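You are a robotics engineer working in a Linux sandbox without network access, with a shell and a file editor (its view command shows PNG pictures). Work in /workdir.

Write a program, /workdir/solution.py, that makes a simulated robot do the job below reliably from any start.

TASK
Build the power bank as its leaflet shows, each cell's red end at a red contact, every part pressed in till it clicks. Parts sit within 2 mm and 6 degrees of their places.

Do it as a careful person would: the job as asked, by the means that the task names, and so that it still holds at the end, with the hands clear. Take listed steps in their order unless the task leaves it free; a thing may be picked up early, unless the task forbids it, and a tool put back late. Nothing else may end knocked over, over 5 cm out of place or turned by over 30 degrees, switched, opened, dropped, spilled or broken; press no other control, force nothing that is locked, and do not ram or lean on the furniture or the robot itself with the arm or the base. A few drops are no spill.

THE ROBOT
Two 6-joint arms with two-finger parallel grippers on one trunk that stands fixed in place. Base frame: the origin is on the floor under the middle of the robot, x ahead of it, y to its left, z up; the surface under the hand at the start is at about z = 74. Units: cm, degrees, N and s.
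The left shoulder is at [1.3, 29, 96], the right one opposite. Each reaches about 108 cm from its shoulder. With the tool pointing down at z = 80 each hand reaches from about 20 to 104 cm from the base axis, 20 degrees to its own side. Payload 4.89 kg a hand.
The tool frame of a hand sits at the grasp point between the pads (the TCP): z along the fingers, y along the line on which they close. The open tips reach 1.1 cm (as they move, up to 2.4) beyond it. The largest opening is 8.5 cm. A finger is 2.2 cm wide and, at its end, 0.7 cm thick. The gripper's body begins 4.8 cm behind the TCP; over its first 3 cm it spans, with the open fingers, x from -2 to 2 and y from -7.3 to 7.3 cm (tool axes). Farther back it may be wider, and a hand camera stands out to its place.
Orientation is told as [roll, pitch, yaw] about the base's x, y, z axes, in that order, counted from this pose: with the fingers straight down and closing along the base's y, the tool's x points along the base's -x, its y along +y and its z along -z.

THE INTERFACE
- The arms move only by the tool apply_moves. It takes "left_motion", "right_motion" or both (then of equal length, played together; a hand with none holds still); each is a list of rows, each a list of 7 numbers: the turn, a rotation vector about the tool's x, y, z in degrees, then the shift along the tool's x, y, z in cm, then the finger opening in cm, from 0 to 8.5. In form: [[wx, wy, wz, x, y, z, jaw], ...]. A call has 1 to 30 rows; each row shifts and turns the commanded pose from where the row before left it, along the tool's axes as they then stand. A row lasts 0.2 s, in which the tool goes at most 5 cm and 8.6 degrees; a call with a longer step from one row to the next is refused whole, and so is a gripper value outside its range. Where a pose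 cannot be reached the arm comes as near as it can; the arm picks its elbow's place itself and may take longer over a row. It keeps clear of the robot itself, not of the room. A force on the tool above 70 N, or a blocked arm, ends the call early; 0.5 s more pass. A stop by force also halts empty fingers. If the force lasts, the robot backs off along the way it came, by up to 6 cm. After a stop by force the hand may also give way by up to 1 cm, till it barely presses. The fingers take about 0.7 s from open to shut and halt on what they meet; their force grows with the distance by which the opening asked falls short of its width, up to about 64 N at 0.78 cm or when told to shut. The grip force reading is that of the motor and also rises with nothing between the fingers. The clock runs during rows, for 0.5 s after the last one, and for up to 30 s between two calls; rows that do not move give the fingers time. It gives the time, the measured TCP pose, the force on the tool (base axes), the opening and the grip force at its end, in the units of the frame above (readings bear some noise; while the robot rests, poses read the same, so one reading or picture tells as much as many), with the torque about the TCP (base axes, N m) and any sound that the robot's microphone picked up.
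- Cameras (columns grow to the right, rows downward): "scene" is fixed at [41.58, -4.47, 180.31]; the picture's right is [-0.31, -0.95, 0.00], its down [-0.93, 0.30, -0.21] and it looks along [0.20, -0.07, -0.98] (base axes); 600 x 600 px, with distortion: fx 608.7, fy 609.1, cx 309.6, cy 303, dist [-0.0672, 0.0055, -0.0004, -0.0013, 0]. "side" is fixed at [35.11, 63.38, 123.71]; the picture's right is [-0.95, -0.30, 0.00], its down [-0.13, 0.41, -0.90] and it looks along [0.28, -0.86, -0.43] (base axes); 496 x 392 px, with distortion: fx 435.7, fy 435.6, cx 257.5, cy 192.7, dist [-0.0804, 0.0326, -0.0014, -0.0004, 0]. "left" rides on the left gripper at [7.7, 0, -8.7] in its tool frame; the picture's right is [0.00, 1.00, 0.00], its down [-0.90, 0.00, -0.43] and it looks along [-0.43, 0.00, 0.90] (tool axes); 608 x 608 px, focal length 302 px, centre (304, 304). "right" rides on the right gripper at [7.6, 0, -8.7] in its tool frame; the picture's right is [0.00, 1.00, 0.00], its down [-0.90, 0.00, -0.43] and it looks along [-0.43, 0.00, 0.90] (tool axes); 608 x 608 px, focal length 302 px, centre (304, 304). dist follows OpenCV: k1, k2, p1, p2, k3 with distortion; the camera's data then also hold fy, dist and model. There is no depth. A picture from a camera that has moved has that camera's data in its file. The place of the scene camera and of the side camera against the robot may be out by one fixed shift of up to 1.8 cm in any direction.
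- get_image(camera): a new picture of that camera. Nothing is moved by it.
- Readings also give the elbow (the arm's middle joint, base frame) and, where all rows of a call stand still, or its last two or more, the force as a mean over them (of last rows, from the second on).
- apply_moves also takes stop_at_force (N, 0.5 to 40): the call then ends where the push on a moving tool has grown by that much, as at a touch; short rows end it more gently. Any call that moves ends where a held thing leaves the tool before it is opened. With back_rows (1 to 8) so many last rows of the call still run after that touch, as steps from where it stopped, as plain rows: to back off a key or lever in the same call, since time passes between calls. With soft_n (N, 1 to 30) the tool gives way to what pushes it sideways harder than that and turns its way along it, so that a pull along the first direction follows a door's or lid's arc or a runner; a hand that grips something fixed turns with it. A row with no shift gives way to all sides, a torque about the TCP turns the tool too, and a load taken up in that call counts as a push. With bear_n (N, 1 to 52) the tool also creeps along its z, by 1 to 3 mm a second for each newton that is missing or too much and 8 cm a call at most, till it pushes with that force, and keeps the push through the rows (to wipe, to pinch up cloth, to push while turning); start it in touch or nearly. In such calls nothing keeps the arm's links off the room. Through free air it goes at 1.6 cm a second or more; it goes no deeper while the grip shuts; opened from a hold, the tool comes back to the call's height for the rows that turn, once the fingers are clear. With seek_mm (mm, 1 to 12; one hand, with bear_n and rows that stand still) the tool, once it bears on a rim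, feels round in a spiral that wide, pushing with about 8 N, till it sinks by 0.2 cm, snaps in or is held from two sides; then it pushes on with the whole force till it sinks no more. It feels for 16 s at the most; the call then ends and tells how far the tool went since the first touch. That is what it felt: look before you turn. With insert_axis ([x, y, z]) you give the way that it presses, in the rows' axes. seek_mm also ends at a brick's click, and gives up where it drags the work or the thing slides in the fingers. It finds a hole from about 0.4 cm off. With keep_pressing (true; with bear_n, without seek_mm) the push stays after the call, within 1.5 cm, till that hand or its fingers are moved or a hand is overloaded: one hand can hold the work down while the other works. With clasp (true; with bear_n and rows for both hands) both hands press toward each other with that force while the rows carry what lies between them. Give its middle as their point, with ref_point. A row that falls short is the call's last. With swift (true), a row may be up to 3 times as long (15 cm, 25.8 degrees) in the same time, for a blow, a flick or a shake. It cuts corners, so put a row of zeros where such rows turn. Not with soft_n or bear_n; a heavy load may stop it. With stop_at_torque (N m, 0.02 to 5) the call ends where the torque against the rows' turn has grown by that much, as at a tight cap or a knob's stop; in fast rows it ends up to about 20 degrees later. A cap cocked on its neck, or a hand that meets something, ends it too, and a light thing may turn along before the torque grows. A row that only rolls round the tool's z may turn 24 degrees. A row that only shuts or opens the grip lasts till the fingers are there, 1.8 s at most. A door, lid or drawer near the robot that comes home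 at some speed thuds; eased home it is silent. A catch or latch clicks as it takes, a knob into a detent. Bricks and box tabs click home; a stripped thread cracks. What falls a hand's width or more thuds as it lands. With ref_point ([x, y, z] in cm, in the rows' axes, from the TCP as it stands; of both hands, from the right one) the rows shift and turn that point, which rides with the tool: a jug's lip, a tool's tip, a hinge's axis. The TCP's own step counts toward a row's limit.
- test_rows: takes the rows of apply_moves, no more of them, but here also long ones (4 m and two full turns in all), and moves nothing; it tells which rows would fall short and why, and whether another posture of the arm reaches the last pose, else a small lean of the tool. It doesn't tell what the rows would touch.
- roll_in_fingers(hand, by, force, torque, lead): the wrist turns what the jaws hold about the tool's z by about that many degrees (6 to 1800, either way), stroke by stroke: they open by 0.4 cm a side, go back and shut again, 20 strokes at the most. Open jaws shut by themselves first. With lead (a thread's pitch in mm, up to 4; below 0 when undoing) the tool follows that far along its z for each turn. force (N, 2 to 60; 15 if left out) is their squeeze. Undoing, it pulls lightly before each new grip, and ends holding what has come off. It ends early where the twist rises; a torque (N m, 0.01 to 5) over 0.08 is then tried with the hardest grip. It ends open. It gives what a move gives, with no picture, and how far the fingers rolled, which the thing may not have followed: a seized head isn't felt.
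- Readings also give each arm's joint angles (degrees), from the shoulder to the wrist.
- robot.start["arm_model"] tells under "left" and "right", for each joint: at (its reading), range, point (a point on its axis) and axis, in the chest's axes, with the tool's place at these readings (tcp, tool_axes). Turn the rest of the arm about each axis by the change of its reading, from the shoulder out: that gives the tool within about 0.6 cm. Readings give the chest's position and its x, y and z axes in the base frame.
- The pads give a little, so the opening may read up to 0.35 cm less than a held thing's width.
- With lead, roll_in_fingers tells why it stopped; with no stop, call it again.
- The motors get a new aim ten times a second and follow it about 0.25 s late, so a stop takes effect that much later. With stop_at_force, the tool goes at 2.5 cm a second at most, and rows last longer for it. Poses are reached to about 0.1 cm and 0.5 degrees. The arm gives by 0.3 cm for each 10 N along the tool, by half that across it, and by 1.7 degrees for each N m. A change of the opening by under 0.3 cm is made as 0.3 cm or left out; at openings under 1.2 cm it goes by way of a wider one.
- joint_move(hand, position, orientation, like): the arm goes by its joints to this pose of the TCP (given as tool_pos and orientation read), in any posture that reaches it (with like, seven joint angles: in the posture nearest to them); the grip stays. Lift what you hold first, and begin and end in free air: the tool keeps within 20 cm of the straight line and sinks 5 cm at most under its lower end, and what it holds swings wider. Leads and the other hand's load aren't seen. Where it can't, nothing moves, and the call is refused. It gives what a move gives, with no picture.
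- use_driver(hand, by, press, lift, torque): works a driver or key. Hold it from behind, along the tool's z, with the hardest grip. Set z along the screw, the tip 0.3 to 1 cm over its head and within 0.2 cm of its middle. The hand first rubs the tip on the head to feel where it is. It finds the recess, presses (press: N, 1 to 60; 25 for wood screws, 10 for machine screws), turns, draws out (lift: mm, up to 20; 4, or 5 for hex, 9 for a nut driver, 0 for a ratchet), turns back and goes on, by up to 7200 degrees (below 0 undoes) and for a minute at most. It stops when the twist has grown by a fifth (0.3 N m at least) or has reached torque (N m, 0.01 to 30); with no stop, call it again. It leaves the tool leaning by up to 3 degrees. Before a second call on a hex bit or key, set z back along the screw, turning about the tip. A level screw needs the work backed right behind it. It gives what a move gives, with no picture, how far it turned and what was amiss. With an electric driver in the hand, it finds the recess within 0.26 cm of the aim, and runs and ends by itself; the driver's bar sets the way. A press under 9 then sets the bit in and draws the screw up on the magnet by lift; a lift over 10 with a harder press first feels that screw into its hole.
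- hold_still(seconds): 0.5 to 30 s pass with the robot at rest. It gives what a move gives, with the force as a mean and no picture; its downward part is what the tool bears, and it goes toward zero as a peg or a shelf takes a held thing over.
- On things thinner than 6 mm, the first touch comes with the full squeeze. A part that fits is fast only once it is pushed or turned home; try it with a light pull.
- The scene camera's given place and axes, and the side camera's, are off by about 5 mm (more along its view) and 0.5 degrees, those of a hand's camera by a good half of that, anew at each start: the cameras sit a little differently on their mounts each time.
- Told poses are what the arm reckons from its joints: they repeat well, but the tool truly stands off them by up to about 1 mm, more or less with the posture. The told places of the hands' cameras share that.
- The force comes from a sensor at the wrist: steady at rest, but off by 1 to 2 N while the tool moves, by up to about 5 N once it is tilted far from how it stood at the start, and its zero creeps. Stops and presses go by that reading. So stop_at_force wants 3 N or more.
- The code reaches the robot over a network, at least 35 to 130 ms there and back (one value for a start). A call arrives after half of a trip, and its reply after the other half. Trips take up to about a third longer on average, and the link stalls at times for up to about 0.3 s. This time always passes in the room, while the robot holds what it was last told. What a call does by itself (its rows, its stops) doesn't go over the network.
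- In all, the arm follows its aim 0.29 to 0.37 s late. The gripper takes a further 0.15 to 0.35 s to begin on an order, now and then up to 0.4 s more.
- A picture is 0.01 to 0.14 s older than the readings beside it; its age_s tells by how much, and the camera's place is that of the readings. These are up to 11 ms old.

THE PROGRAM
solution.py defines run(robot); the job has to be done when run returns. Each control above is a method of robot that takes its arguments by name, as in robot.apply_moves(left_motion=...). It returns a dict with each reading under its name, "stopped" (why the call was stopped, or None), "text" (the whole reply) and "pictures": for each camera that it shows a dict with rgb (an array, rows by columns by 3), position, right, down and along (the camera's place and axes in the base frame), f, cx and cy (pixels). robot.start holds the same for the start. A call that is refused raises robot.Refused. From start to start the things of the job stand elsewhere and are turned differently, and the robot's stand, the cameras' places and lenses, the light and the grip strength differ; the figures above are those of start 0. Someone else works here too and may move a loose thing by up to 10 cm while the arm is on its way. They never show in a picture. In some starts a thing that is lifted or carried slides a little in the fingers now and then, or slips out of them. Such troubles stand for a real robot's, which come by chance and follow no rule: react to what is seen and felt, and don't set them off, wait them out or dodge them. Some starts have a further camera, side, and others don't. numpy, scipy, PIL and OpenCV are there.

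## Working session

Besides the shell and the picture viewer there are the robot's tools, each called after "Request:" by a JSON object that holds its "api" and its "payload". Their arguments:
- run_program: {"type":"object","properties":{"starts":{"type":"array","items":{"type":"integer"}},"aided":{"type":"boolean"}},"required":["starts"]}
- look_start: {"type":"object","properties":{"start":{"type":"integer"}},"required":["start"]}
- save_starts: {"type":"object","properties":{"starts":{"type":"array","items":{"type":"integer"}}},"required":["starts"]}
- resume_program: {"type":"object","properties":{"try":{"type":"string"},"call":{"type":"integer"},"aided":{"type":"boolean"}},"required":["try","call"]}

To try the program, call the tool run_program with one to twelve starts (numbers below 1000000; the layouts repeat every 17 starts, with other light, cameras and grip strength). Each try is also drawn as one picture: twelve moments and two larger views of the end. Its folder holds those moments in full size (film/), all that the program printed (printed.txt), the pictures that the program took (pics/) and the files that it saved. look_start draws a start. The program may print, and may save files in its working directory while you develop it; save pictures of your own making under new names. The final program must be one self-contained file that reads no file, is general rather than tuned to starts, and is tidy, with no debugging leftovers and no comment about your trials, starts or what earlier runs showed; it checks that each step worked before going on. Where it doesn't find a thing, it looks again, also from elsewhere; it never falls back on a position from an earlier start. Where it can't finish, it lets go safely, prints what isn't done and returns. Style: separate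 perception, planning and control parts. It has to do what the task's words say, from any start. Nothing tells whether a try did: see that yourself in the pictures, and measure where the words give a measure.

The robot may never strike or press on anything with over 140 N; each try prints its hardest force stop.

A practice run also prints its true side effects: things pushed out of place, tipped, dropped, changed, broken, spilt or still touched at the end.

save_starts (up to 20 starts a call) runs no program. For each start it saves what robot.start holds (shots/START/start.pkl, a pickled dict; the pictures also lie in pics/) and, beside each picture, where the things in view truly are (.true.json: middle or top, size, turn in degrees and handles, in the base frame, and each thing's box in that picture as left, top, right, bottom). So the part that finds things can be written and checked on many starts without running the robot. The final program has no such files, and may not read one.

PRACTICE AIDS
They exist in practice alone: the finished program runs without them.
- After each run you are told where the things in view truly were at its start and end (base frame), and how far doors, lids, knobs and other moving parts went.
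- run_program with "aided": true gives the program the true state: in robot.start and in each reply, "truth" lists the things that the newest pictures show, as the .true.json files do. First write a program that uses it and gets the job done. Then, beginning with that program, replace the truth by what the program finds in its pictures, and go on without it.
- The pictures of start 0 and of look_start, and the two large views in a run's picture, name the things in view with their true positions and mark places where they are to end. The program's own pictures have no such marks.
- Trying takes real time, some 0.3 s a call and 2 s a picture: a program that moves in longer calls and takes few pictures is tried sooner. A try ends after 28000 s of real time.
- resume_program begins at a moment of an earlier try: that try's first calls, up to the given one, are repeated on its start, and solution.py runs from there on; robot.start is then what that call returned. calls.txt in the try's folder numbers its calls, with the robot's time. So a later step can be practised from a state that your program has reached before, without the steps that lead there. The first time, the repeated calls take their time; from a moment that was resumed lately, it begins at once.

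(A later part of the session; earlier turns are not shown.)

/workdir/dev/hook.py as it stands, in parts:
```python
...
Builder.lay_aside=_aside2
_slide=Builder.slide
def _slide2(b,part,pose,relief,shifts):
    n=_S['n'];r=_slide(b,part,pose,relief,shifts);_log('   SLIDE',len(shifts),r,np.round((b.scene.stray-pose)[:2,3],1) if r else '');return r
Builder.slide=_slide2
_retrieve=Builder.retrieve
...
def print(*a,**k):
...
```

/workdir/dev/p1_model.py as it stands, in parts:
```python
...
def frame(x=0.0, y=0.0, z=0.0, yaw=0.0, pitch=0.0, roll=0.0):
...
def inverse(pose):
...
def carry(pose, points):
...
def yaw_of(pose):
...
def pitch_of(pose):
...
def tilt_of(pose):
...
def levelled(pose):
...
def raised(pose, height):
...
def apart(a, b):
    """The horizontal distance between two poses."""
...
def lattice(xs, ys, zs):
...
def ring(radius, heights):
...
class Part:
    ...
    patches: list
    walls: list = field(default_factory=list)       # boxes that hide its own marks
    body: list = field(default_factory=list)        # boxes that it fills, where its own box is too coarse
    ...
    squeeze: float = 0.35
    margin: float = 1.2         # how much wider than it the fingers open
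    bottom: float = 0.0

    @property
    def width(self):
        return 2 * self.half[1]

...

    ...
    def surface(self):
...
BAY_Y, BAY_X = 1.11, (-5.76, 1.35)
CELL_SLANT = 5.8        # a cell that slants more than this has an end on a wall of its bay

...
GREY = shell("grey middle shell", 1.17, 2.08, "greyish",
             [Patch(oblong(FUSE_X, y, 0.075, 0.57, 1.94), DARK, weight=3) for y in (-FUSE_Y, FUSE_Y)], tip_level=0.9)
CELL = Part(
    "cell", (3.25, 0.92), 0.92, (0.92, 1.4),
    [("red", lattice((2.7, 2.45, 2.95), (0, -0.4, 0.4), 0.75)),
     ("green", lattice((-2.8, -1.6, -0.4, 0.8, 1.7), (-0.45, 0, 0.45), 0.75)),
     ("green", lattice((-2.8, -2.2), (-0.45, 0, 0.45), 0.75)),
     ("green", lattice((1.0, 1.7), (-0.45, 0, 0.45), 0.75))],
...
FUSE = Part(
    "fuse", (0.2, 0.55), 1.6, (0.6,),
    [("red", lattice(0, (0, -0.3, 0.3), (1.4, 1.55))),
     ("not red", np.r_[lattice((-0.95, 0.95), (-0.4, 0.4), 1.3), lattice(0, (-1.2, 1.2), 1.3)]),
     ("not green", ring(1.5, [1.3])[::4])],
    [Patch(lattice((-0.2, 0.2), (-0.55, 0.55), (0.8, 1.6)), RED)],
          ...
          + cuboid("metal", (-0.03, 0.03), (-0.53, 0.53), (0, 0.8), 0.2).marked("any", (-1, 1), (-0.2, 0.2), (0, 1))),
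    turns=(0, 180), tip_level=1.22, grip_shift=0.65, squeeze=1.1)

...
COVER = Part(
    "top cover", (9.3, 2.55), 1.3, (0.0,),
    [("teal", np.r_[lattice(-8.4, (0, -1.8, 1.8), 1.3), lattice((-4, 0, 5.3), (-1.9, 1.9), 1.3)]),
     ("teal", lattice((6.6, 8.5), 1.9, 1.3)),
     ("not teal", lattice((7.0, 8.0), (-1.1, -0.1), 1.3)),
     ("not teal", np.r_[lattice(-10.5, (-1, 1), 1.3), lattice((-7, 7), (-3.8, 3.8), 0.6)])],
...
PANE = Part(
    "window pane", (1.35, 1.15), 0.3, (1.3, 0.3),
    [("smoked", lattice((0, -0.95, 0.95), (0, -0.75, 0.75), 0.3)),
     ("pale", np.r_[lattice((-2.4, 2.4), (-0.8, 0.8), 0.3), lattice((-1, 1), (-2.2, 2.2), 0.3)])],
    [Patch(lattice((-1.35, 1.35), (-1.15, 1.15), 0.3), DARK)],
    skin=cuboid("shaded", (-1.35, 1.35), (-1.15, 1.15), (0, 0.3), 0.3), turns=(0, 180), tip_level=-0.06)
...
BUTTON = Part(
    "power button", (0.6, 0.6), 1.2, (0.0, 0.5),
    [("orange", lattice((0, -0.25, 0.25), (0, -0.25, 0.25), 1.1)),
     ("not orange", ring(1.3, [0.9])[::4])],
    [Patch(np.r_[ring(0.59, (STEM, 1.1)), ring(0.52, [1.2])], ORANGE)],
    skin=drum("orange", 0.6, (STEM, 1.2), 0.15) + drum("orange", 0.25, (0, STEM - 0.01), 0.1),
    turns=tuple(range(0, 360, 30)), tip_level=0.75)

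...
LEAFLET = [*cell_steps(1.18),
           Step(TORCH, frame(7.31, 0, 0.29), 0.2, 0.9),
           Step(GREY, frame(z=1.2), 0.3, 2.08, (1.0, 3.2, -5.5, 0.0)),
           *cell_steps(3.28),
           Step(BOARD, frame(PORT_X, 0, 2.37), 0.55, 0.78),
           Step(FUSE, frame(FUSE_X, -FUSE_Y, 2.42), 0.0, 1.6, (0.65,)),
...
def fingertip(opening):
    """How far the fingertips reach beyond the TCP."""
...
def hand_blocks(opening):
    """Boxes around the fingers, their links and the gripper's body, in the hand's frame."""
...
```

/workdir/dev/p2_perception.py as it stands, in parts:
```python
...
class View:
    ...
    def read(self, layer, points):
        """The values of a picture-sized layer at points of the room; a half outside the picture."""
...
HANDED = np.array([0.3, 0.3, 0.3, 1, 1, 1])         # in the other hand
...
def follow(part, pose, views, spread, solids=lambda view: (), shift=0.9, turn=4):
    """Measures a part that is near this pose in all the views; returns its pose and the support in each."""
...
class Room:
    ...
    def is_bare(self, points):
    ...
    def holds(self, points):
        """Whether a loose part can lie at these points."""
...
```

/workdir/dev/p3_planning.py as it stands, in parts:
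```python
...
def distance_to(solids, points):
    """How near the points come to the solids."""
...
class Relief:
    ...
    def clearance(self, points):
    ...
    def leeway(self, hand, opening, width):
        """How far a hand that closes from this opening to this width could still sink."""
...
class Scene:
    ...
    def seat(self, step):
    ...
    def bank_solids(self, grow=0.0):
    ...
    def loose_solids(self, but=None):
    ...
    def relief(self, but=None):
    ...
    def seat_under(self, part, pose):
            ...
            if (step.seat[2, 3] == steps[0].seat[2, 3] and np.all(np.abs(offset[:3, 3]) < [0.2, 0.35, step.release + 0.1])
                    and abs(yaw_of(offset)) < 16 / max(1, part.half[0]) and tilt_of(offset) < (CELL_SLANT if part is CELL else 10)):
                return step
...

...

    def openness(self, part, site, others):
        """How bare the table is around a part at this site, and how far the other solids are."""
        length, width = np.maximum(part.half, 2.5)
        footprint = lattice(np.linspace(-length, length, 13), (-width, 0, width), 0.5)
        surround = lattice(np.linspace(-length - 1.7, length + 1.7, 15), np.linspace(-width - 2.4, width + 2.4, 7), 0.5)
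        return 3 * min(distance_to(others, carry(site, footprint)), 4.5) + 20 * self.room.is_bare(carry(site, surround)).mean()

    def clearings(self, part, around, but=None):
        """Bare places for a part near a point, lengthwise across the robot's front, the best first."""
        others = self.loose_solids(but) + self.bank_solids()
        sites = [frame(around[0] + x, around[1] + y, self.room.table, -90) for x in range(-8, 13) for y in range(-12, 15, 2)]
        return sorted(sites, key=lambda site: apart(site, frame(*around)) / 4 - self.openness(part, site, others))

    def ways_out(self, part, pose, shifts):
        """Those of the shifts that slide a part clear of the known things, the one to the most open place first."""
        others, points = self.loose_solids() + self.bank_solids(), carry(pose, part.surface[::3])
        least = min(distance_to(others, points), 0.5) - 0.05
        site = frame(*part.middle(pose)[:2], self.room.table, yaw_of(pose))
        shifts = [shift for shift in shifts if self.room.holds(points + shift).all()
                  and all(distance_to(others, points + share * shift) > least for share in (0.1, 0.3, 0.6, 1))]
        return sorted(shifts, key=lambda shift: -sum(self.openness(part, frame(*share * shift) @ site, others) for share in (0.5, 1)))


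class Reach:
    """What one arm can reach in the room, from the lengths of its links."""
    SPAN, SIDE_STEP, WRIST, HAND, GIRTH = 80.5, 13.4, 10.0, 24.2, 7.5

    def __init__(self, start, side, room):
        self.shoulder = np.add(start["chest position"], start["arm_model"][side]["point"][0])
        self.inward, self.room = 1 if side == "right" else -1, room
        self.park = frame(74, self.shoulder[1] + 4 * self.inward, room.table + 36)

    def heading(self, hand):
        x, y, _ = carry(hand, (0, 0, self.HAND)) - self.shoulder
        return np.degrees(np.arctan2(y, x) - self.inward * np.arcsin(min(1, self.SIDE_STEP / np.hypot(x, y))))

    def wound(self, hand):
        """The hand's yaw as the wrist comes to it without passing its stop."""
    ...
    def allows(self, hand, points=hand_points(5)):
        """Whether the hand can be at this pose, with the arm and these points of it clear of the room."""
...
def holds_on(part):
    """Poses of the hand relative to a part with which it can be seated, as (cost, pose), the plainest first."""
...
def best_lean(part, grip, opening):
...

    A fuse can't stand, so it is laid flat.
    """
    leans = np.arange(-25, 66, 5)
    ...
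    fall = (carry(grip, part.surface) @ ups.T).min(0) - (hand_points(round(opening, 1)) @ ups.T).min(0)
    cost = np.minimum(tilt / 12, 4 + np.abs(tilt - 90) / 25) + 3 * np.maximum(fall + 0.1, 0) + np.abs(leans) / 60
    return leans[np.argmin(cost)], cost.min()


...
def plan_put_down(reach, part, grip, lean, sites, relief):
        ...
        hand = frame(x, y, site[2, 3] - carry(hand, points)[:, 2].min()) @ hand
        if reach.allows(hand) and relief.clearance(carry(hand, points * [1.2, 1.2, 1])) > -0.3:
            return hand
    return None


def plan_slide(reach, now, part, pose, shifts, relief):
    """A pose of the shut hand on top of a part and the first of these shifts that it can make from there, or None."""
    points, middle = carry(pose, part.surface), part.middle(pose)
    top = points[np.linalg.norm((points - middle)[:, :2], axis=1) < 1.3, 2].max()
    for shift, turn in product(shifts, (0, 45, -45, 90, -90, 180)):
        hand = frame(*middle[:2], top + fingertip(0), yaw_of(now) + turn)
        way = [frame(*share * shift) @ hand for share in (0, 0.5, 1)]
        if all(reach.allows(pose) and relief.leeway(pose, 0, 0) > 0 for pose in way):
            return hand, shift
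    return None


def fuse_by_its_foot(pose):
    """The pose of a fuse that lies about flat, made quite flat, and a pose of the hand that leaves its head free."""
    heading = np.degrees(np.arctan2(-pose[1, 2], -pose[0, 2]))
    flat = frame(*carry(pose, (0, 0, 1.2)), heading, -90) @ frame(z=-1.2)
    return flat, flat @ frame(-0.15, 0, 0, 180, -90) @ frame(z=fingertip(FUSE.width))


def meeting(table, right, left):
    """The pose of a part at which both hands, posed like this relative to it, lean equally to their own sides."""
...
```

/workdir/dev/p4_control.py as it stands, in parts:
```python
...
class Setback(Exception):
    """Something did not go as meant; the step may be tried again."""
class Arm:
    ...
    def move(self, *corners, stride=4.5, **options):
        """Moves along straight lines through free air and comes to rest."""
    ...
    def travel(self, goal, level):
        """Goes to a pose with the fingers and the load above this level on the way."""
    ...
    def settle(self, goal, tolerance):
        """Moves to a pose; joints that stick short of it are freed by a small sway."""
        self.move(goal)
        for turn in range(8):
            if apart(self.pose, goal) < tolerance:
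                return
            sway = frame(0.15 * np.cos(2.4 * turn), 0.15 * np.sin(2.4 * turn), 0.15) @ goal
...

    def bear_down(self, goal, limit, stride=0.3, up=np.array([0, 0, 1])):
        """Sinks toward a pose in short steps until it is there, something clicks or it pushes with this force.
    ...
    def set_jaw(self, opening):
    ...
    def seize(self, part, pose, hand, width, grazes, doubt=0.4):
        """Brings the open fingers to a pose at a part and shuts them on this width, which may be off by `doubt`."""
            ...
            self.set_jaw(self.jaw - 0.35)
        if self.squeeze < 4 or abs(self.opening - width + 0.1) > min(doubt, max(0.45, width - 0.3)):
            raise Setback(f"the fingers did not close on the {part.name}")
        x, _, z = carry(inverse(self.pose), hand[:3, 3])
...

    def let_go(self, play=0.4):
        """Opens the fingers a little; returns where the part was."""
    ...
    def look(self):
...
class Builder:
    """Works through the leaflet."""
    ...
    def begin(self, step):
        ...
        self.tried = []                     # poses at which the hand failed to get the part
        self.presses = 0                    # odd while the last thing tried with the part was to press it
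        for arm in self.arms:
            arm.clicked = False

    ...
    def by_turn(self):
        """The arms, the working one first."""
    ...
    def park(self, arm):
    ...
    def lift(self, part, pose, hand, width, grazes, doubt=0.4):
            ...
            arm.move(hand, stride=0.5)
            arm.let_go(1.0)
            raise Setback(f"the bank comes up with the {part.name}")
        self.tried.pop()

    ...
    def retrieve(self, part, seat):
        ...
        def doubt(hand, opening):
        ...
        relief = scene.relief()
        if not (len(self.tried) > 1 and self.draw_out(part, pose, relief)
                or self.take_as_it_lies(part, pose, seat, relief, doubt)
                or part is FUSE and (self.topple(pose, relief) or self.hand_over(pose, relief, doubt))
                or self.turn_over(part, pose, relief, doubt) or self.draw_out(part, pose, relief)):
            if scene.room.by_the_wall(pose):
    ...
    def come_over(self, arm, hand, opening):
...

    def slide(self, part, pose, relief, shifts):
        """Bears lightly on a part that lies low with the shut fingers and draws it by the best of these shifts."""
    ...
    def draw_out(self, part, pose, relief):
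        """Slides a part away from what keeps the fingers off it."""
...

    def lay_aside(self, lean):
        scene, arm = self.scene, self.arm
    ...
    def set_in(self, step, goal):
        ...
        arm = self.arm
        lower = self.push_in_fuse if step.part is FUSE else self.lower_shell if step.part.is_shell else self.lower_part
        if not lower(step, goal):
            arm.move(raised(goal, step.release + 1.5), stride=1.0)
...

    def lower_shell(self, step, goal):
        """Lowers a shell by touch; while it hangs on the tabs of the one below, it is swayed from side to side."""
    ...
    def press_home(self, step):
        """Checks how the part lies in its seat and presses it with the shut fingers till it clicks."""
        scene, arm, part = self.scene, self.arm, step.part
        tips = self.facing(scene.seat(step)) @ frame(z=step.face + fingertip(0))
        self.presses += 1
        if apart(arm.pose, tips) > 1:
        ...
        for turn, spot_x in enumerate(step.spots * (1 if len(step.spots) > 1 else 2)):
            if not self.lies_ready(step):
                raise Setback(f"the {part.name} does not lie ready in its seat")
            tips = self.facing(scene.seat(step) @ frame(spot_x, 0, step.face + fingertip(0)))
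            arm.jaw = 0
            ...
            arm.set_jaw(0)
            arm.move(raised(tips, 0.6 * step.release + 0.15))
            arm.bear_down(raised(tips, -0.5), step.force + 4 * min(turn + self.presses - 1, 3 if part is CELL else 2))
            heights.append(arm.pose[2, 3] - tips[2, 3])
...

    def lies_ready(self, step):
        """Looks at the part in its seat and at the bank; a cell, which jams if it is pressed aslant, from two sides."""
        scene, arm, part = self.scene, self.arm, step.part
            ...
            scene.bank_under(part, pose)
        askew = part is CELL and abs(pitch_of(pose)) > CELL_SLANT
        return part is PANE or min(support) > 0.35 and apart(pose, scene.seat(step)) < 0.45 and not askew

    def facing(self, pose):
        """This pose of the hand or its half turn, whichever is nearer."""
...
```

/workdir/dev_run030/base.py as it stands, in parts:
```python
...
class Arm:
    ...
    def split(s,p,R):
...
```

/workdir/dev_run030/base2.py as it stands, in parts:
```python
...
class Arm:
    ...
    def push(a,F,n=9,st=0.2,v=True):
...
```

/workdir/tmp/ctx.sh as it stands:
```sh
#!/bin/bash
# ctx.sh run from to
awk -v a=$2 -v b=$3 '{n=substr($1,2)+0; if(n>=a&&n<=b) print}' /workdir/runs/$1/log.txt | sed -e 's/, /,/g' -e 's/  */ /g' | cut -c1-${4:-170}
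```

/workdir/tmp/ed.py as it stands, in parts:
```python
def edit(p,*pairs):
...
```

```bash
cd /workdir && cat > dev/x5.py <<'E'
def EXP(b):
    step=LEAFLET[0];b.begin(step);sc=b.scene;_S['n']=114
    for a in b.arms: a.aim=a.pose;a.jaw=a.opening
    arm=b.arm;sc.bank=frame(40.95,-2.04,73.95,-89.3)
    def see(tag):
        tips=b.facing(sc.seat(step)@frame(0,0,step.face+fingertip(0)))
        arm.jaw=2.4;arm.move(raised(tips,2.5));r=b.lies_ready(step)
        t=[x for x in _S['truth'] if 'lithium' in x['name']];t=min(t,key=lambda x:np.linalg.norm(x['centre']-sc.seat(step)[:3,3]))
        print('X',tag,r,np.round(carry(inverse(sc.seat(step)),t['centre']),2),t['tilt'],arm.clicked)
    see('start')
    for spot,force in ((2.3,25),(2.3,38)):
        tips=b.facing(sc.seat(step)@frame(spot,0,step.face+fingertip(0)))
        arm.jaw=0;arm.move(raised(tips,2.5),raised(tips,2.5));arm.set_jaw(0);arm.move(raised(tips,1.2))
        h=arm.bear_down(raised(tips,-0.5),force);print('X press',spot,force,h,arm.force,arm.clicked)
        arm.move(raised(tips,2.5),stride=1.5);see('after')
        if arm.clicked: break
E
python3 mk.py dev 99 runs/031_start36/state0.pkl dev/x5.py
```

```text
resume call 76
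```

Request:
{"api": "resume_program", "payload": {"try": "031_start36", "call": 114, "aided": true}}

```text
start 36: the program ran to its end; ended at 189 s after 18 calls; force stops 0; side effects: none; picture: runs/032_start36/film.png
truly, at the start (base frame, cm): white bottom shell middle [58.7, -12.6, 74.7], turned 138.0 degrees; grey middle shell middle [50.9, -36.8, 75.2], turned -145.0 degrees; torch module middle [79.5, -7.3, 75.7], turned -98.0 degrees; green control board middle [82.3, -12.7, 75.8], turned -84.0 degrees; charge display middle [85.1, -7.3, 75.7], turned -80.0 degrees; red blade fuse middle [85.1, -17.7, 75.4], turned -90.0 degrees; teal top cover middle [75.2, -41.1, 74.6], turned 76.0 degrees; smoked window pane middle [85.1, -24.3, 75.4], turned -97.0 degrees; orange power button middle [72.6, -16.1, 74.6], turned 127.0 degrees; green lithium cell middle [50.3, 7.4, 74.9], turned -45.0 degrees; green lithium cell middle [71.7, 11.7, 75.4], turned 90.0 degrees; green lithium cell middle [72.6, 21.0, 74.9], turned 14.0 degrees; green lithium cell middle [80.1, 11.7, 75.4], turned -90.0 degrees; green lithium cell middle [57.7, -1.8, 74.9], turned -1.0 degrees; green lithium cell middle [71.7, 2.3, 75.4], turned -90.0 degrees; green lithium cell middle [75.9, 2.3, 75.4], turned 90.0 degrees
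truly, at the end (base frame, cm): white bottom shell middle [41.0, -2.1, 74.7], turned -89.0 degrees; grey middle shell middle [50.9, -36.8, 75.2], turned -145.0 degrees; torch module middle [79.5, -7.3, 75.7], turned -98.0 degrees; green control board middle [82.3, -12.7, 75.8], turned -84.0 degrees; charge display middle [85.1, -7.3, 75.7], turned -80.0 degrees; red blade fuse middle [85.1, -17.7, 75.4], turned -90.0 degrees; red blade fuse middle [79.5, -17.7, 75.4], turned -90.0 degrees; teal top cover middle [75.2, -41.1, 74.6], turned 76.0 degrees; smoked window pane middle [85.1, -24.3, 75.4], turned -97.0 degrees; orange power button middle [72.6, -16.1, 74.6], turned 127.0 degrees; green lithium cell middle [39.9, -3.5, 75.2], turned -90.0 degrees; green lithium cell middle [71.7, 11.7, 75.4], turned 90.0 degrees; green lithium cell middle [72.6, 21.0, 74.9], turned 14.0 degrees; green lithium cell middle [80.1, 11.7, 75.4], turned -90.0 degrees; green lithium cell middle [57.7, -1.8, 74.9], turned -1.0 degrees; green lithium cell middle [71.7, 2.3, 75.4], turned -90.0 degrees
[118] X start False [-0.01  0.04  0.59] 8 False
[126] X press 2.3 25 1.5149394548353428 [-1.8  2.7 31. ] False
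[131] X after True [0.07 0.01 0.09] 2 True
[132] Not fitted: cell, cell, cell, cell, torch module, grey middle shell, cell, cell, cell, cell, control
```

```bash
cd /workdir && bash tmp/ctx.sh 032_start36 114 135 200
```

```text
[115] l 3 [39.85,-3.37,80.83] [-0.1,0.1,-89.3] tip 4.50 F [-0.3,-0.6,-0.2] w 2.29 0.1 
[117] l 3 [34.48,-5.14,81.36] [0.0,0.1,-89.3] tip 5.03 F [0.0,0.1,0.0] w 2.29 0.1 
[118] fit cell [116,118] (39.87,-3.43,75.67) y-90.6 p-7.7 r0.6 [0.74 0.83] err [-0.03 -0.03 -0.03] 0.4 tilt 8 
[118] fit white bottom shell [116,118] (40.96,-2.05,73.93) y-89.3 p0.0 r-0.2 [0.87 0.89] err [-0.04 0.05 -0.02] -0.3 tilt 0 
[118] PRINT X start False [-0.01 0.04 0.59] 8 False
[119] l 3 [39.87,-5.76,80.85] [-0.1,0.1,-89.3] tip 4.52 F [-0.8,-0.5,0.0] w 0.0 49.4 
[120] l 3 [39.86,-5.76,80.85] [0.0,0.1,-89.3] tip 4.52 F [-0.8,-0.4,-0.2] w 0.0 50.1 
[121] l 2 [39.86,-5.76,79.57] [0.0,0.1,-89.3] tip 3.24 F [-0.1,-0.1,0.0] w 0.0 49.4 
[122] l 1 [39.86,-5.78,79.43] [0.0,0.0,-89.3] tip 3.10 F [-0.1,0.2,3.4] w 0.0 52.2 
[123] l 1 [39.89,-5.78,79.41] [0.0,-0.1,-89.4] tip 3.08 F [-1.4,2.4,12.4] w 0.0 51.2 
[124] l 1 [39.94,-5.79,79.39] [0.0,-0.3,-89.4] tip 3.06 F [-2.4,0.4,17.1] w 0.0 51.2 
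[125] l 1 [39.96,-5.78,79.38] [0.1,-0.4,-89.4] tip 3.05 F [-2.3,1.2,24.1] w 0.0 52.4 
[126] l 1 [39.96,-5.78,79.37] [0.3,-0.6,-89.4] tip 3.04 F [-1.8,2.7,31.0] w 0.0 52.2 
[126] PRINT X press 2.3 25 1.5149394548353428 [-1.8 2.7 31. ] False
[127] l 3 [39.86,-5.73,80.84] [0.0,0.1,-89.3] tip 4.51 F [0.2,-0.9,-0.4] w 0.0 49.2 snap 
[128] l 2 [39.88,-3.43,80.81] [0.0,0.1,-89.4] tip 4.48 F [-0.4,-0.6,-0.1] w 2.4 0.1 
[130] l 3 [34.51,-5.09,81.35] [0.0,0.1,-89.3] tip 5.02 F [0.4,-0.2,0.6] w 2.4 0.0 
[131] fit cell [129,131] (39.89,-3.42,75.14) y-90.3 p-0.9 r0.2 [0.77 0.77] err [-0.01 0.08 -0.06] -0.3 tilt 2 
[131] fit white bottom shell [129,131] (40.98,-2.06,73.93) y-89.3 p0.0 r-0.2 [0.88 0.89] err [-0.01 0.04 -0.02] -0.3 tilt 0 
[131] PRINT X after True [0.07 0.01 0.09] 2 True
[132] l 17 [73.93,38.18,109.87] [-0.2,0.0,0.0] tip 34.85 F [-0.3,-0.6,-0.1] w 8.51 0.1 
[132] PRINT Not fitted: cell,cell,cell,cell,torch module,grey middle shell,cell,cell,cell,cell,control board,fuse,fuse,display,top cover,window pane,power button
```

```bash
cd /workdir && cat > tmp/cellwin.py <<'E'
import re,glob,numpy as np,sys
R=[]
def err(l):
    m=re.search(r'err \[(.*?)\]',l);return np.array(list(map(float,m[1].split()))) if m else None
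def pos(l):
    m=re.search(r'\((.*?),(.*?),(.*?)\) y(\S+)',l);return np.array(list(map(float,m.groups())))
for d in sorted(glob.glob('/workdir/runs/*')):
    if int(d[14:17])<24: continue
    try: L=open(d+'/log.txt').read().split('\n')
    except: continue
    for i,l in enumerate(L):
        if 'fit cell' in l and 'inhand' in l and err(l) is not None and 'shell' in L[i+1] and err(L[i+1]) is not None:
            if np.abs(err(l)).max()>0.4 or np.abs(err(L[i+1])).max()>0.4: continue
            hand0=[x for x in L[i-3:i] if ' tip ' in x]
            if not hand0: continue
            P=lambda x:np.array(list(map(float,re.search(r'\] [lr] \d+ \[(.*?)\]',x)[1].split(','))))
            h0=P(hand0[-1]);rel=None;land=None
            for j in range(i+2,min(i+40,len(L))):
                if 'inhand' in L[j] or 'PRINT' in L[j] or 'INJECT' in L[j]: break
                if ' tip ' in L[j] and rel is None and float(re.search(r' w (\S+) (\S+)',L[j])[2])<2: rel=P(L[j])
                if 'fit cell' in L[j]: land=L[j];break
            if rel is None or land is None: continue
            b=pos(L[i+1]);a=np.radians(b[3]);ax=np.array([np.cos(a),np.sin(a),0])
            told=(pos(l)[:3]+rel-h0-b[:3])@ax;true=told-(err(l)-err(L[i+1]))@ax
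            c=1.39 if told>-2 else -5.72
            R.append((true-c,told-c,float(re.search(r' p(\S+)',land)[1]),c,'grey' in L[i+1]))
A=np.array(sorted(R));print(len(A),A[:,:2].mean(0),A[:,:2].std(0))
for lo in np.arange(-0.2,0.24,0.04):
    s=(A[:,0]>=lo)&(A[:,0]<lo+0.04)
    print('%.2f'%lo,s.sum(),' '.join('%.0f%s'%(p,'ab'[c>0]) for _,_,p,c,g in A[s] if abs(p)>2))
E
python3 tmp/cellwin.py
```

```text
164 [ 0.04280784 -0.01639054] [0.06914654 0.05549162]Traceback (most recent call last):
  File "/workdir/tmp/cellwin.py", line 30, in <module>
    print('%.2f'%lo,s.sum(),' '.join('%.0f%s'%(p,'ab'[c>0]) for _,_,p,c,g in A[s] if abs(p)>2))
                            ~~~~~~~~^^^^^^^^^^^^^^^^^^^^^^^^^^^^^^^^^^^^^^^^^^^^^^^^^^^^^^^^^^
  File "/workdir/tmp/cellwin.py", line 30, in <genexpr>
    print('%.2f'%lo,s.sum(),' '.join('%.0f%s'%(p,'ab'[c>0]) for _,_,p,c,g in A[s] if abs(p)>2))
                                                 ~~~~^^^^^
TypeError: string indices must be integers, not 'numpy.bool'
```

```bash
cd /workdir && sed -i "s/'ab'\[c>0\]/'ab'[int(c>0)]/" tmp/cellwin.py && python3 tmp/cellwin.py
```

```text
164 [ 0.04280784 -0.01639054] [0.06914654 0.05549162]
-0.20 1 3a
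-0.16 0 
-0.12 3 4b 7b
-0.08 4 3a -4a
-0.04 22 -3a
0.00 43 -4b -2b 3a -3a
0.04 48 -4a -3a -3b
0.08 30 -4b -5b -3b
0.12 5 -4b -5b
0.16 2 -6a -8b
0.20 2 -9b -10a
```

```bash
cd /workdir
cat tmp/ed.py; cat tmp/tf.py; cat tmp/fd.py; cat tmp/lv.py; cat tmp/ev2.py; cat tmp/st.py
```

```text
def edit(p,*pairs):
    p='/workdir/dev/'+{'1':'p1_model','2':'p2_perception','3':'p3_planning','4':'p4_control'}.get(p,p)+'.py'
    s=open(p).read()
    for a,b in pairs:
        assert s.count(a)==1,(p,a,s.count(a));s=s.replace(a,b)
    open(p,'w').write(s)
"""tf.py run:n,n ... offline re-run of Scene.find"""
from fd import *
def one(run,n):
    f=FD(run,n);t=f['truth'];t0=time.time();part=f['part']
    r=f['scene'].find(part,f['views'],np.array(f['near']),f['radius'])
    print(run[4:],n,part.name[:7],f"r{f['radius']}",f"true t{t['tilt']} {t['centre']}" if t else None,f'{time.time()-t0:.0f}s',' | '.join(f"{q:.2f} t{tilt_of(p):.0f} e{np.round(part.middle(p)-t['centre'],1) if t else ''}" for q,p in r[:2]),flush=True);return f,r
if __name__=='__main__':
    for a in sys.argv[1:]:
        run,ns=a.split(':')
        for n in ns.split(','): one(run if '_' in run else '030_start'+run,int(n))
from lv import *
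def FD(run,n):
    f=pickle.load(open(f'/workdir/runs/{run}/find{n}.pkl','rb'));st=f['state'];sc=Scene();r=sc.room;sh=r.bare.shape;r.__dict__.update(st['room']);r.bare=np.unpackbits(r.bare)[:sh[0]*sh[1]].reshape(sh)>0
    P={s.part.name:s.part for s in LEAFLET};P[WHITE.name]=WHITE
    sc.loose={P[k]:v for k,v in st['loose'].items()};sc.bank=st['bank'];sc.done=[LEAFLET[k] for k in st['done']];sc.stray=f['stray']
    f['scene']=sc;f['part']=P[f['part']];f['views']=[LV(run,k) for k in f['views']]
    key={'white bottom shell':'white bottom','grey middle shell':'grey middle','cell':'lithium','torch module':'torch','control board':'control','fuse':'fuse','display':'charge','top cover':'top cover','window pane':'pane','power button':'button'}[f['part'].name]
    c=[t for v in f['views'] for t in v.truth or [] if key in t['name']]
    f['truth']=min(c,key=lambda t:np.linalg.norm(np.subtract(t['centre'],f['near'])[:2])) if c else None
    return f
def draw(v,part,pose,c,half,size=200):
    im,M=crop(v,np.array(c),half,size)
    for p in part.patches:
        px=v.project(carry(pose,p.points))@M[:,:2].T+M[:,2];cv2.polylines(im,[cv2.convexHull(np.int32(px))],True,(255,255,0),1)
    return im
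from st import *
import sys,glob,time,json,os,re
np.set_printoptions(precision=2,suppress=True,linewidth=170)
def LV(run,n):
    m=pickle.load(open(f'/workdir/runs/{run}/v{n}.pkl','rb'));p=dict(m['cam']);p['rgb']=cv2.imdecode(np.frombuffer(m['png'],np.uint8),1)[...,::-1]
    e=Eye();e.white=m['white'];e.correction=m['corr'];v=View(p,e,m['hand'],m['opening'],74,[]);v.truth=m['truth'];v.m=m;v.n=n;return v
def crop(v,c,half,size=160):
    p=v.project(np.array([c]))[0];s=half*v.focal/np.linalg.norm(v.camera[:3,3]-c);k=size/2/s
    M=np.array([[k,0,size/2-k*p[0]],[0,k,size/2-k*p[1]]]);return cv2.warpAffine(np.uint8(v.rgb-8)[...,::-1],M,(size,size),flags=cv2.INTER_CUBIC),M
def sheet(ims,n):
    ims=list(ims)
    while len(ims)%n: ims.append(ims[0]*0)
    cv2.imwrite('/workdir/tmp/a.png',np.vstack([np.hstack(ims[k:k+n]) for k in range(0,len(ims),n)]))
"""ev2.py run [from to] : compact events"""
import re,sys,glob
lo,hi=(int(sys.argv[2]),int(sys.argv[3])) if len(sys.argv)>3 else (0,9999)
mx=int(sys.argv[4]) if len(sys.argv)>4 else 25
for d in sorted(glob.glob(f'/workdir/runs/{sys.argv[1]}*')):
    print('==',d[14:]);steps=[];cur=None;first=True
    for l in open(d+'/log.txt'):
        m=re.match(r'\[(\d+)\] (.*)',l)
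        if not m: continue
        n=int(m[1]);t=m[2].strip()
        if t.startswith('====='): cur=[n,t[6:].split(' t=')[0],[]];steps.append(cur);continue
        if not lo<=n<=hi: continue
        e=None
        if t.startswith('INJECT'): e='INJ'
        elif t.startswith('FIND'):
            m=re.search(r'\ds (\S+) \[(.*?)\] t(\d+) err \[(.*?)\] (\S+) tilt (\d+)',t)
            if m:
                err=sum(float(x)**2 for x in m[4].split())**.5
                e=f"F{float(m[1]):.1f}({','.join(m[2].split())})t{m[3]}/{m[6]}e{err:.1f}"
            else: e='F-' if not re.search(r'\ds \S',t) else 'F?'+t.split('s ',1)[1][:28]
            if cur[2] and cur[2][-1][1].startswith('F') and n-cur[2][-1][0]<8 and not cur[2][-1][1].startswith('F-'): cur[2].pop()
        elif t.startswith('ASIDE'): e='aside'+t.split()[-1]
        elif t.startswith('SLIDE'): e=('topple' if t.split()[1]=='2' else 'slide')+(','.join(t.split('True')[1].split()) if 'True' in t else '-')
        elif t.startswith('survey'):
            if not first: e='survey'
            first=False
        elif t.startswith('PRINT'):
            t=t[6:].replace('Setback: ','')
            if 'injected' in t or 'is built' in t: continue
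            e='SLIP' if 'left the tool' in t else '"'+re.sub(r'\b(the|The) ','',t)[:52]+'"'
        if e: cur[2].append((n,e))
    for k,(n,name,ev) in enumerate(steps):
        if ev:
            end=steps[k+1][0] if k+1<len(steps) else -1
            print(f' {name} [{n}-{end}]:',' '.join(f'{n}:{e}' if not e.startswith('F') or i<3 else e for i,(n,e) in enumerate(ev[:mx])),f'...+{len(ev)-mx}' if len(ev)>mx else '')
import pickle,numpy as np
exec(''.join(open(f'/workdir/dev/{n}.py').read() for n in ('p1_model','p2_perception','p3_planning','p4_control')))
PARTS={s.part.name:s.part for s in LEAFLET};PARTS[WHITE.name]=WHITE
def SC(st):
    sc=Scene();r=sc.room;sh=r.bare.shape;r.__dict__.update(st['room']);r.bare=np.unpackbits(r.bare)[:sh[0]*sh[1]].reshape(sh)>0
    sc.loose={PARTS[n]:v for n,v in st['loose'].items()};sc.bank=st['bank'];sc.done=LEAFLET[:st['done']] if isinstance(st['done'],int) else [LEAFLET[k] for k in st['done']]
    start={'chest position':[0,0,0],'arm_model':{s:{'point':[x[4]]} for s,x in zip(('right','left'),st['arms'])}}
    return sc,{s:Reach(start,s,r) for s in ('right','left')},st
def ST(run,k): return SC(pickle.load(open(f'/workdir/runs/{run}/state{k}.pkl','rb')))
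def f(T): return f'({T[0,3]:.2f},{T[1,3]:.2f},{T[2,3]:.2f}) y{yaw_of(T):.1f} p{pitch_of(T):.1f} r{roll_of(T):.1f}'
```

```bash
cd /workdir/tmp && cat > e1.py <<'E'
from ed import edit
edit('1',
('''    margin: float = 1.2         # how much wider than it the fingers open
''','''    margin: float = 1.2         # how much wider than it the fingers open
    foot: tuple = None          # a grasp from the side that leaves its head free: fingertips' depth, level and width
'''),
("CELL_SLANT = 5.8 ","CELL_SLANT = 4.0 "),
("turns=(0, 180), tip_level=1.22, grip_shift=0.65, squeeze=1.1)","turns=(0, 180), tip_level=1.22, grip_shift=0.65, squeeze=1.1, foot=(0.15, 0, 1.1))"),
("turns=tuple(range(0, 360, 30)), tip_level=0.75)","turns=tuple(range(0, 360, 30)), tip_level=0.75, foot=(0.35, -0.62, 0.5))"),
)
edit('3',
('''abs(yaw_of(offset)) < 16 / max(1, part.half[0]) and tilt_of(offset) < (CELL_SLANT if part is CELL else 10)):''',
 '''abs(yaw_of(offset)) < 16 / max(1, part.half[0]) and tilt_of(offset) < 11):'''),
('''    def openness(self, part, site, others):
        """How bare the table is around a part at this site, and how far the other solids are."""
        length, width = np.maximum(part.half, 2.5)
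        footprint = lattice(np.linspace(-length, length, 13), (-width, 0, width), 0.5)
        surround = lattice(np.linspace(-length - 1.7, length + 1.7, 15), np.linspace(-width - 2.4, width + 2.4, 7), 0.5)
        return 3 * min(distance_to(others, carry(site, footprint)), 4.5) + 20 * self.room.is_bare(carry(site, surround)).mean()

    def clearings(self, part, around, but=None):
        """Bare places for a part near a point, lengthwise across the robot's front, the best first."""
        others = self.loose_solids(but) + self.bank_solids()
        sites = [frame(around[0] + x, around[1] + y, self.room.table, -90) for x in range(-8, 13) for y in range(-12, 15, 2)]
        return sorted(sites, key=lambda site: apart(site, frame(*around)) / 4 - self.openness(part, site, others))

    def ways_out(self, part, pose, shifts):
        """Those of the shifts that slide a part clear of the known things, the one to the most open place first."""
        others, points = self.loose_solids() + self.bank_solids(), carry(pose, part.surface[::3])
        least = min(distance_to(others, points), 0.5) - 0.05
        site = frame(*part.middle(pose)[:2], self.room.table, yaw_of(pose))
        shifts = [shift for shift in shifts if self.room.holds(points + shift).all()
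                  and all(distance_to(others, points + share * shift) > least for share in (0.1, 0.3, 0.6, 1))]
        return sorted(shifts, key=lambda shift: -sum(self.openness(part, frame(*share * shift) @ site, others) for share in (0.5, 1)))
''','''    def clearings(self, part, around, but=None):
        """Bare places for a part near a point, lengthwise across the robot's front, the best first."""
        others = self.loose_solids(but) + self.bank_solids()
        length, width = np.maximum(part.half, 2.5)
        footprint = lattice(np.linspace(-length, length, 13), (-width, 0, width), 0.5)
        surround = lattice(np.linspace(-length - 1.7, length + 1.7, 15), np.linspace(-width - 2.4, width + 2.4, 7), 0.5)

        def merit(site):
            return (3 * min(distance_to(others, carry(site, footprint)), 4.5) - apart(site, frame(*around)) / 4
                    + 20 * self.room.is_bare(carry(site, surround)).mean())

        sites = [frame(around[0] + x, around[1] + y, self.room.table, -90) for x in range(-8, 13) for y in range(-12, 15, 2)]
        return sorted(sites, key=merit, reverse=True)

    def ways_out(self, part, pose, shifts):
        """Those of the shifts that slide a part along the table past the known things, the most freeing first."""
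        others = [(place, box + [[0.3, 0.3, -5], [-0.3, -0.3, 5]]) for place, box in self.loose_solids() + self.bank_solids()]
        points, middle = carry(pose, part.surface[::3]), part.middle(pose)
        least = min(distance_to(others, points), 0.8) - 0.1
        if points[:, 2].min() > self.room.table + 0.6 or distance_to(others, [middle]) == 0:
            return []

        def merit(shift):
            way = np.concatenate([points + share * shift for share in (0.5, 1)] + [ring(2, [0]) + middle + shift])
            return min(distance_to(others, [middle + shift]), 7) + 10 * self.room.is_bare(way).mean() - np.linalg.norm(shift) / 8

        shifts = [shift for shift in shifts if self.room.holds(points + shift).all()
                  and all(distance_to(others, points + share * shift) > least for share in (0.1, 0.3, 0.6, 1))]
        return sorted(shifts, key=merit, reverse=True)
'''),
('''    A fuse can't stand, so it is laid flat.
    """''','''    A fuse can't stand, so it is laid flat. The button topples unless it stands straight, but it will do on its side.
    """'''),
('''    cost = np.minimum(tilt / 12, 4 + np.abs(tilt - 90) / 25) + 3 * np.maximum(fall + 0.1, 0) + np.abs(leans) / 60
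''','''    scale = ([0, 6, 15, 75, 90, 105, 125], [0, 0.5, 5, 5, 2, 4, 12]) if part is BUTTON else ([0, 50, 70, 95, 115], [0, 2, 4, 4, 12])
    cost = np.interp(tilt, *scale) + 3 * np.maximum(fall + 0.1, 0) + np.abs(leans) / 60
'''),
('''        if reach.allows(hand) and relief.clearance(carry(hand, points * [1.2, 1.2, 1])) > -0.3:
''','''        if reach.allows(hand) and all(relief.clearance(carry(hand, points) + shift) > -0.1 for shift in ring(0.8, [0])[::8]):
'''),
('''def plan_slide(reach, now, part, pose, shifts, relief):
    """A pose of the shut hand on top of a part and the first of these shifts that it can make from there, or None."""
    points, middle = carry(pose, part.surface), part.middle(pose)
    top = points[np.linalg.norm((points - middle)[:, :2], axis=1) < 1.3, 2].max()
    for shift, turn in product(shifts, (0, 45, -45, 90, -90, 180)):
        hand = frame(*middle[:2], top + fingertip(0), yaw_of(now) + turn)
        way = [frame(*share * shift) @ hand for share in (0, 0.5, 1)]
        if all(reach.allows(pose) and relief.leeway(pose, 0, 0) > 0 for pose in way):
            return hand, shift
    return None


def fuse_by_its_foot(pose):
    """The pose of a fuse that lies about flat, made quite flat, and a pose of the hand that leaves its head free."""
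    heading = np.degrees(np.arctan2(-pose[1, 2], -pose[0, 2]))
    flat = frame(*carry(pose, (0, 0, 1.2)), heading, -90) @ frame(z=-1.2)
    return flat, flat @ frame(-0.15, 0, 0, 180, -90) @ frame(z=fingertip(FUSE.width))
''','''def plan_push(reach, part, pose, shifts, relief):
    """A pose of the shut hand behind a part and its stroke for the first of these shifts that it can make, or None."""
    points, middle, run_up = carry(pose, part.surface), part.middle(pose), 0.5
    for shift, turn in product(shifts, (-90, 90)):
        ahead = shift / np.linalg.norm(shift)
        x, y, _ = middle + ahead * (np.min((points - middle) @ ahead) - 0.7 - run_up)
        hand = frame(x, y, points[:, 2].min() + fingertip(0), np.degrees(np.arctan2(ahead[1], ahead[0])) + turn)
        stroke = shift + run_up * ahead
        way = [frame(*share * stroke) @ hand for share in np.linspace(0, 1, 9)]
        if all(reach.allows(place) and relief.leeway(place, 0.4, 0) > -0.5 for place in way):
            return hand, stroke
    return None


def by_its_foot(part, pose):
    """The pose of a part that lies about on its side, made quite so, and a pose of the hand that leaves its head free."""
    depth, level, width = part.foot
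    heading = np.degrees(np.arctan2(-pose[1, 2], -pose[0, 2]))
    lying = frame(*carry(pose, part.skin.core), heading, -90) @ frame(*-part.skin.core)
    return lying, lying @ frame(-depth, 0, level, 180, -90) @ frame(z=fingertip(width))
'''))
edit('4',
('''        """Moves to a pose; joints that stick short of it are freed by a small sway."""''',
 '''        """Moves to a pose, within this tolerance along its x and y; joints that stick are freed by a small sway."""'''),
('''            if apart(self.pose, goal) < tolerance:
''','''            if np.linalg.norm(carry(inverse(goal), self.pose[:3, 3])[:2] / tolerance) < 1:
'''),
('''        if self.squeeze < 4 or abs(self.opening - width + 0.1) > min(doubt, max(0.45, width - 0.3)):
''','''        if self.squeeze < 4 or abs(self.opening - width + 0.1) > doubt or self.opening < min(0.2, width - 0.25):
'''),
('''        self.presses = 0                    # odd while the last thing tried with the part was to press it
''','''        self.presses = 0                    # odd while the last thing tried with the part was to press it
        self.wedged = False                 # the part may sit too tight to be lifted out
'''),
('''            arm.let_go(1.0)
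            raise Setback(f"the bank comes up with the {part.name}")''','''            arm.let_go(1.0)
            self.wedged = True
            raise Setback(f"the bank comes up with the {part.name}")'''),
('''                or part is FUSE and (self.topple(pose, relief) or self.hand_over(pose, relief, doubt))
''','''                or part is FUSE and self.topple(pose, relief)
                or part.foot and self.hand_over(part, pose, relief, doubt)
'''),
('''        lower = self.push_in_fuse if step.part is FUSE else self.lower_shell if step.part.is_shell else self.lower_part
''','''        lower = {FUSE: self.push_in_fuse, GREY: self.lower_shell, COVER: self.lower_shell,
                 CELL: self.lower_cell}.get(step.part, self.lower_part)
        self.wedged = False
'''),
('''    def lower_shell(self, step, goal):''','''    def lower_cell(self, step, goal):
        """A cell has little play along its bay, so it is aimed just before it is let go."""
        self.arm.move(raised(goal, step.release + 0.45))
        if self.arm.bear_down(raised(goal, step.release), 5, 0.25) > 0.3:
            return False
        self.arm.settle(raised(goal, step.release), (0.03, 0.15))
        return True

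    def lower_shell(self, step, goal):'''),
('''            if not self.lies_ready(step):
                raise Setback(f"the {part.name} does not lie ready in its seat")
            tips =''','''            slant, above = self.check_ready(step), 0.6 * step.release + 0.15
            if part is CELL and abs(slant) > CELL_SLANT:
                if not self.wedged:
                    raise Setback("the cell lies aslant in its bay")
                spot_x, above = -2.3 * np.sign(slant), above + 0.4
            tips ='''),
('''            arm.move(raised(tips, 0.6 * step.release + 0.15))
''','''            arm.move(raised(tips, above))
            self.wedged = True
'''),
('''        """Checks how the part lies in its seat and presses it with the shut fingers till it clicks."""''',
'''        """Checks how the part lies in its seat and presses it with the shut fingers till it clicks.

        A cell that lies aslant would jam, so it is set in anew; one that has jammed is pressed on its high end.
        """'''),
('''    def lies_ready(self, step):
        """Looks at the part in its seat and at the bank; a cell, which jams if it is pressed aslant, from two sides."""''',
'''    def check_ready(self, step):
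        """Looks at the bank and at the part in its seat, at a cell from two sides; returns the part's pitch."""'''),
('''        askew = part is CELL and abs(pitch_of(pose)) > CELL_SLANT
        return part is PANE or min(support) > 0.35 and apart(pose, scene.seat(step)) < 0.45 and not askew
''','''        if part is not PANE and (min(support) < 0.35 or apart(pose, scene.seat(step)) > 0.45):
            raise Setback(f"the {part.name} does not lie ready in its seat")
        return pitch_of(pose)
'''),
)
s=open('/workdir/dev/p4_control.py').read()
a=s.index('    def slide(self');b=s.index('    def lay_aside(')
s=s[:a]+'''    def push(self, part, pose, relief, shifts, rise):
        """Pushes a part by the best of these shifts with the shut fingers, their tips this high above the ground."""
        for arm in self.by_turn:
            plan = plan_push(arm.reach, part, pose, self.scene.ways_out(part, pose, shifts), relief)
            if plan:
                hand, stroke = plan
                self.come_over(arm, hand, 0)
                arm.set_jaw(0)
                arm.move(raised(hand, 0.8), stop_at_force=8)
                start = raised(hand, arm.bear_down(raised(hand, -0.4), 2.5, 0.15) - 0.4 + rise)
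                arm.move(start)
                self.scene.stray, self.tried = frame(*stroke) @ pose, []
                arm.move(frame(*stroke) @ start, stride=0.5, stop_at_force=12)
                arm.move(raised(frame(*0.9 * stroke) @ start, 3))
                return True
        return False

    def push_out(self, part, pose, relief):
        """Pushes a part, along or across itself, away from what keeps the fingers off it."""
        heading = levelled(pose if abs(pose[2, 0]) < 0.7 else pose @ frame(yaw=90))[:3, :3]
        lengths = (4.5, 9, 13) if part.is_shell else (2.5, 4.5)
        return self.push(part, pose, relief, np.concatenate([ring(length, [0])[::8] @ heading.T for length in lengths]), 0.12)

    def topple(self, pose, relief):
        """Lays flat a fuse that stands on a narrow side."""
        return abs(pose[2, 0]) < 0.3 and self.push(FUSE, pose, relief, np.outer((-1.2, 1.2), levelled(pose)[:3, 0]), 0.8)

    def hand_over(self, part, pose, relief, doubt):
        """Takes a part that lies on its side by its foot and gives it to the other hand, which takes its head."""
        (lying, hand), width = by_its_foot(part, pose), part.foot[2]
        giver = next((arm for arm in self.by_turn if arm.reach.allows(hand)), None)
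        if (abs(pose[2, 0]) < 0.97 if part is FUSE else abs(pose[2, 2]) > 0.2) or not giver:
            return False
        if relief.leeway(hand, width + 1, width) < -0.2 or doubt(hand, width + 1) > 5:
            return False
        self.come_over(giver, hand, width + 1)
        self.lift(part, lying, hand, width, part is FUSE)
        taker, (_, hold) = self.by_turn[1], holds_on(part)[0]
        place = meeting(self.scene.room.table, *(hold if arm is taker else inverse(giver.grip) for arm in self.arms))
        giver.travel(place @ inverse(giver.grip), self.headroom)
        pose, views, taker.jaw = giver.pose @ giver.grip, [], part.width + 1
        for side in (-4, 4):
            taker.travel(pose @ hold @ frame(0, side, 4.5), self.headroom)
            views.append(taker.look())
        fingers = [(giver.pose, box) for box in hand_blocks(width)]
        pose, support = follow(part, pose, views, HANDED, lambda view: fingers, 0.5, 0)
        if min(support) < 0.4:
            raise Setback(f"the {part.name} is not where it should be in the other hand")
        taker.move(pose @ hold @ frame(z=2.5))
        taker.seize(part, pose, pose @ hold @ frame(z=0.1 * (part is FUSE)), part.width, part is FUSE)
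        self.arm, self.scene.stray = taker, None
        giver.let_go(1.0)
        giver.move(giver.aim @ frame(z=4), stride=1.0)
        self.park(giver)
        return True

'''+s[b:]
s=s.replace('self.draw_out(','self.push_out(')
open('/workdir/dev/p4_control.py','w').write(s)
edit('hook',('''_slide=Builder.slide
def _slide2(b,part,pose,relief,shifts):
    n=_S['n'];r=_slide(b,part,pose,relief,shifts)''','''_slide=Builder.push
def _slide2(b,part,pose,relief,shifts,rise):
    n=_S['n'];r=_slide(b,part,pose,relief,shifts,rise)'''),('Builder.slide=_slide2','Builder.push=_slide2'))
E
python3 e1.py && python3 ev2.py 031_start35 0 9999 60 | tail -5
```

```text
 1 cell [90-142]: 98:SLIP 116:F0.8(53.7,6.6,74.9)t0/11e0.1 
 3 cell [170-220]: 177:SLIP 195:F0.8(70.9,11.7,75.4)t0/6e0.0 
 4 torch module [220-272]: 227:INJ 247:F1.9(72.9,-7.8,75.3)t26/26e0.0 
 5 grey middle shell [272-354]: 279:INJ 298:F1.8(47.6,-29.1,75.2)t0/0e0.0 312:slide[-1.7,-4.2] F1.8(47.4,-30.3,75.2)t0/0e0.1 
 11 fuse [504--1]: 514:INJ 533:F0.7(45.2,-13.6,77.6)t91/90e0.1 540:"fingers did not close on fuse" 545:SLIP F0.7(44.8,-13.4,77.6)t91/90e0.0 560:"something is in way of fingers at fuse" F0.8(44.8,-13.5,77.6)t91/90e0.1 577:slide- 585:"fingers did not close on fuse" 590:SLIP F0.8(44.2,-13.7,77.3)t79/90e0.1 602:slide- 602:slide- 602:"fingers can't get at fuse" F0.8(44.3,-13.7,77.4)t94/90e0.1 619:slide- 627:SLIP F0.9(44.5,-14.5,77.3)t88/90e0.0 644:slide- 644:slide- 644:"fingers can't get at fuse" F0.9(44.5,-14.5,77.2)t88/90e0.1 661:slide- 661:slide- 661:"fingers can't get at fuse" F0.9(44.5,-14.4,77.4)t91/90e0.2 678:slide- 686:"fingers did not close on fuse" F0.9(45.,-14.7,77.2)t81/90e0.1 703:slide- 703:slide- 703:"fingers can't get at fuse" F0.9(45.,-14.7,77.2)t80/90e0.1 720:slide- 720:slide- 720:"fingers can't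 get at fuse" F0.9(45.,-14.7,77.2)t79/90e0.1 737:slide- 737:slide- 737:"fingers can't get at fuse" 742:"Giving up: too many setbacks" 743:"Not fitted: fuse, fuse, display, top cover, window p" 
```

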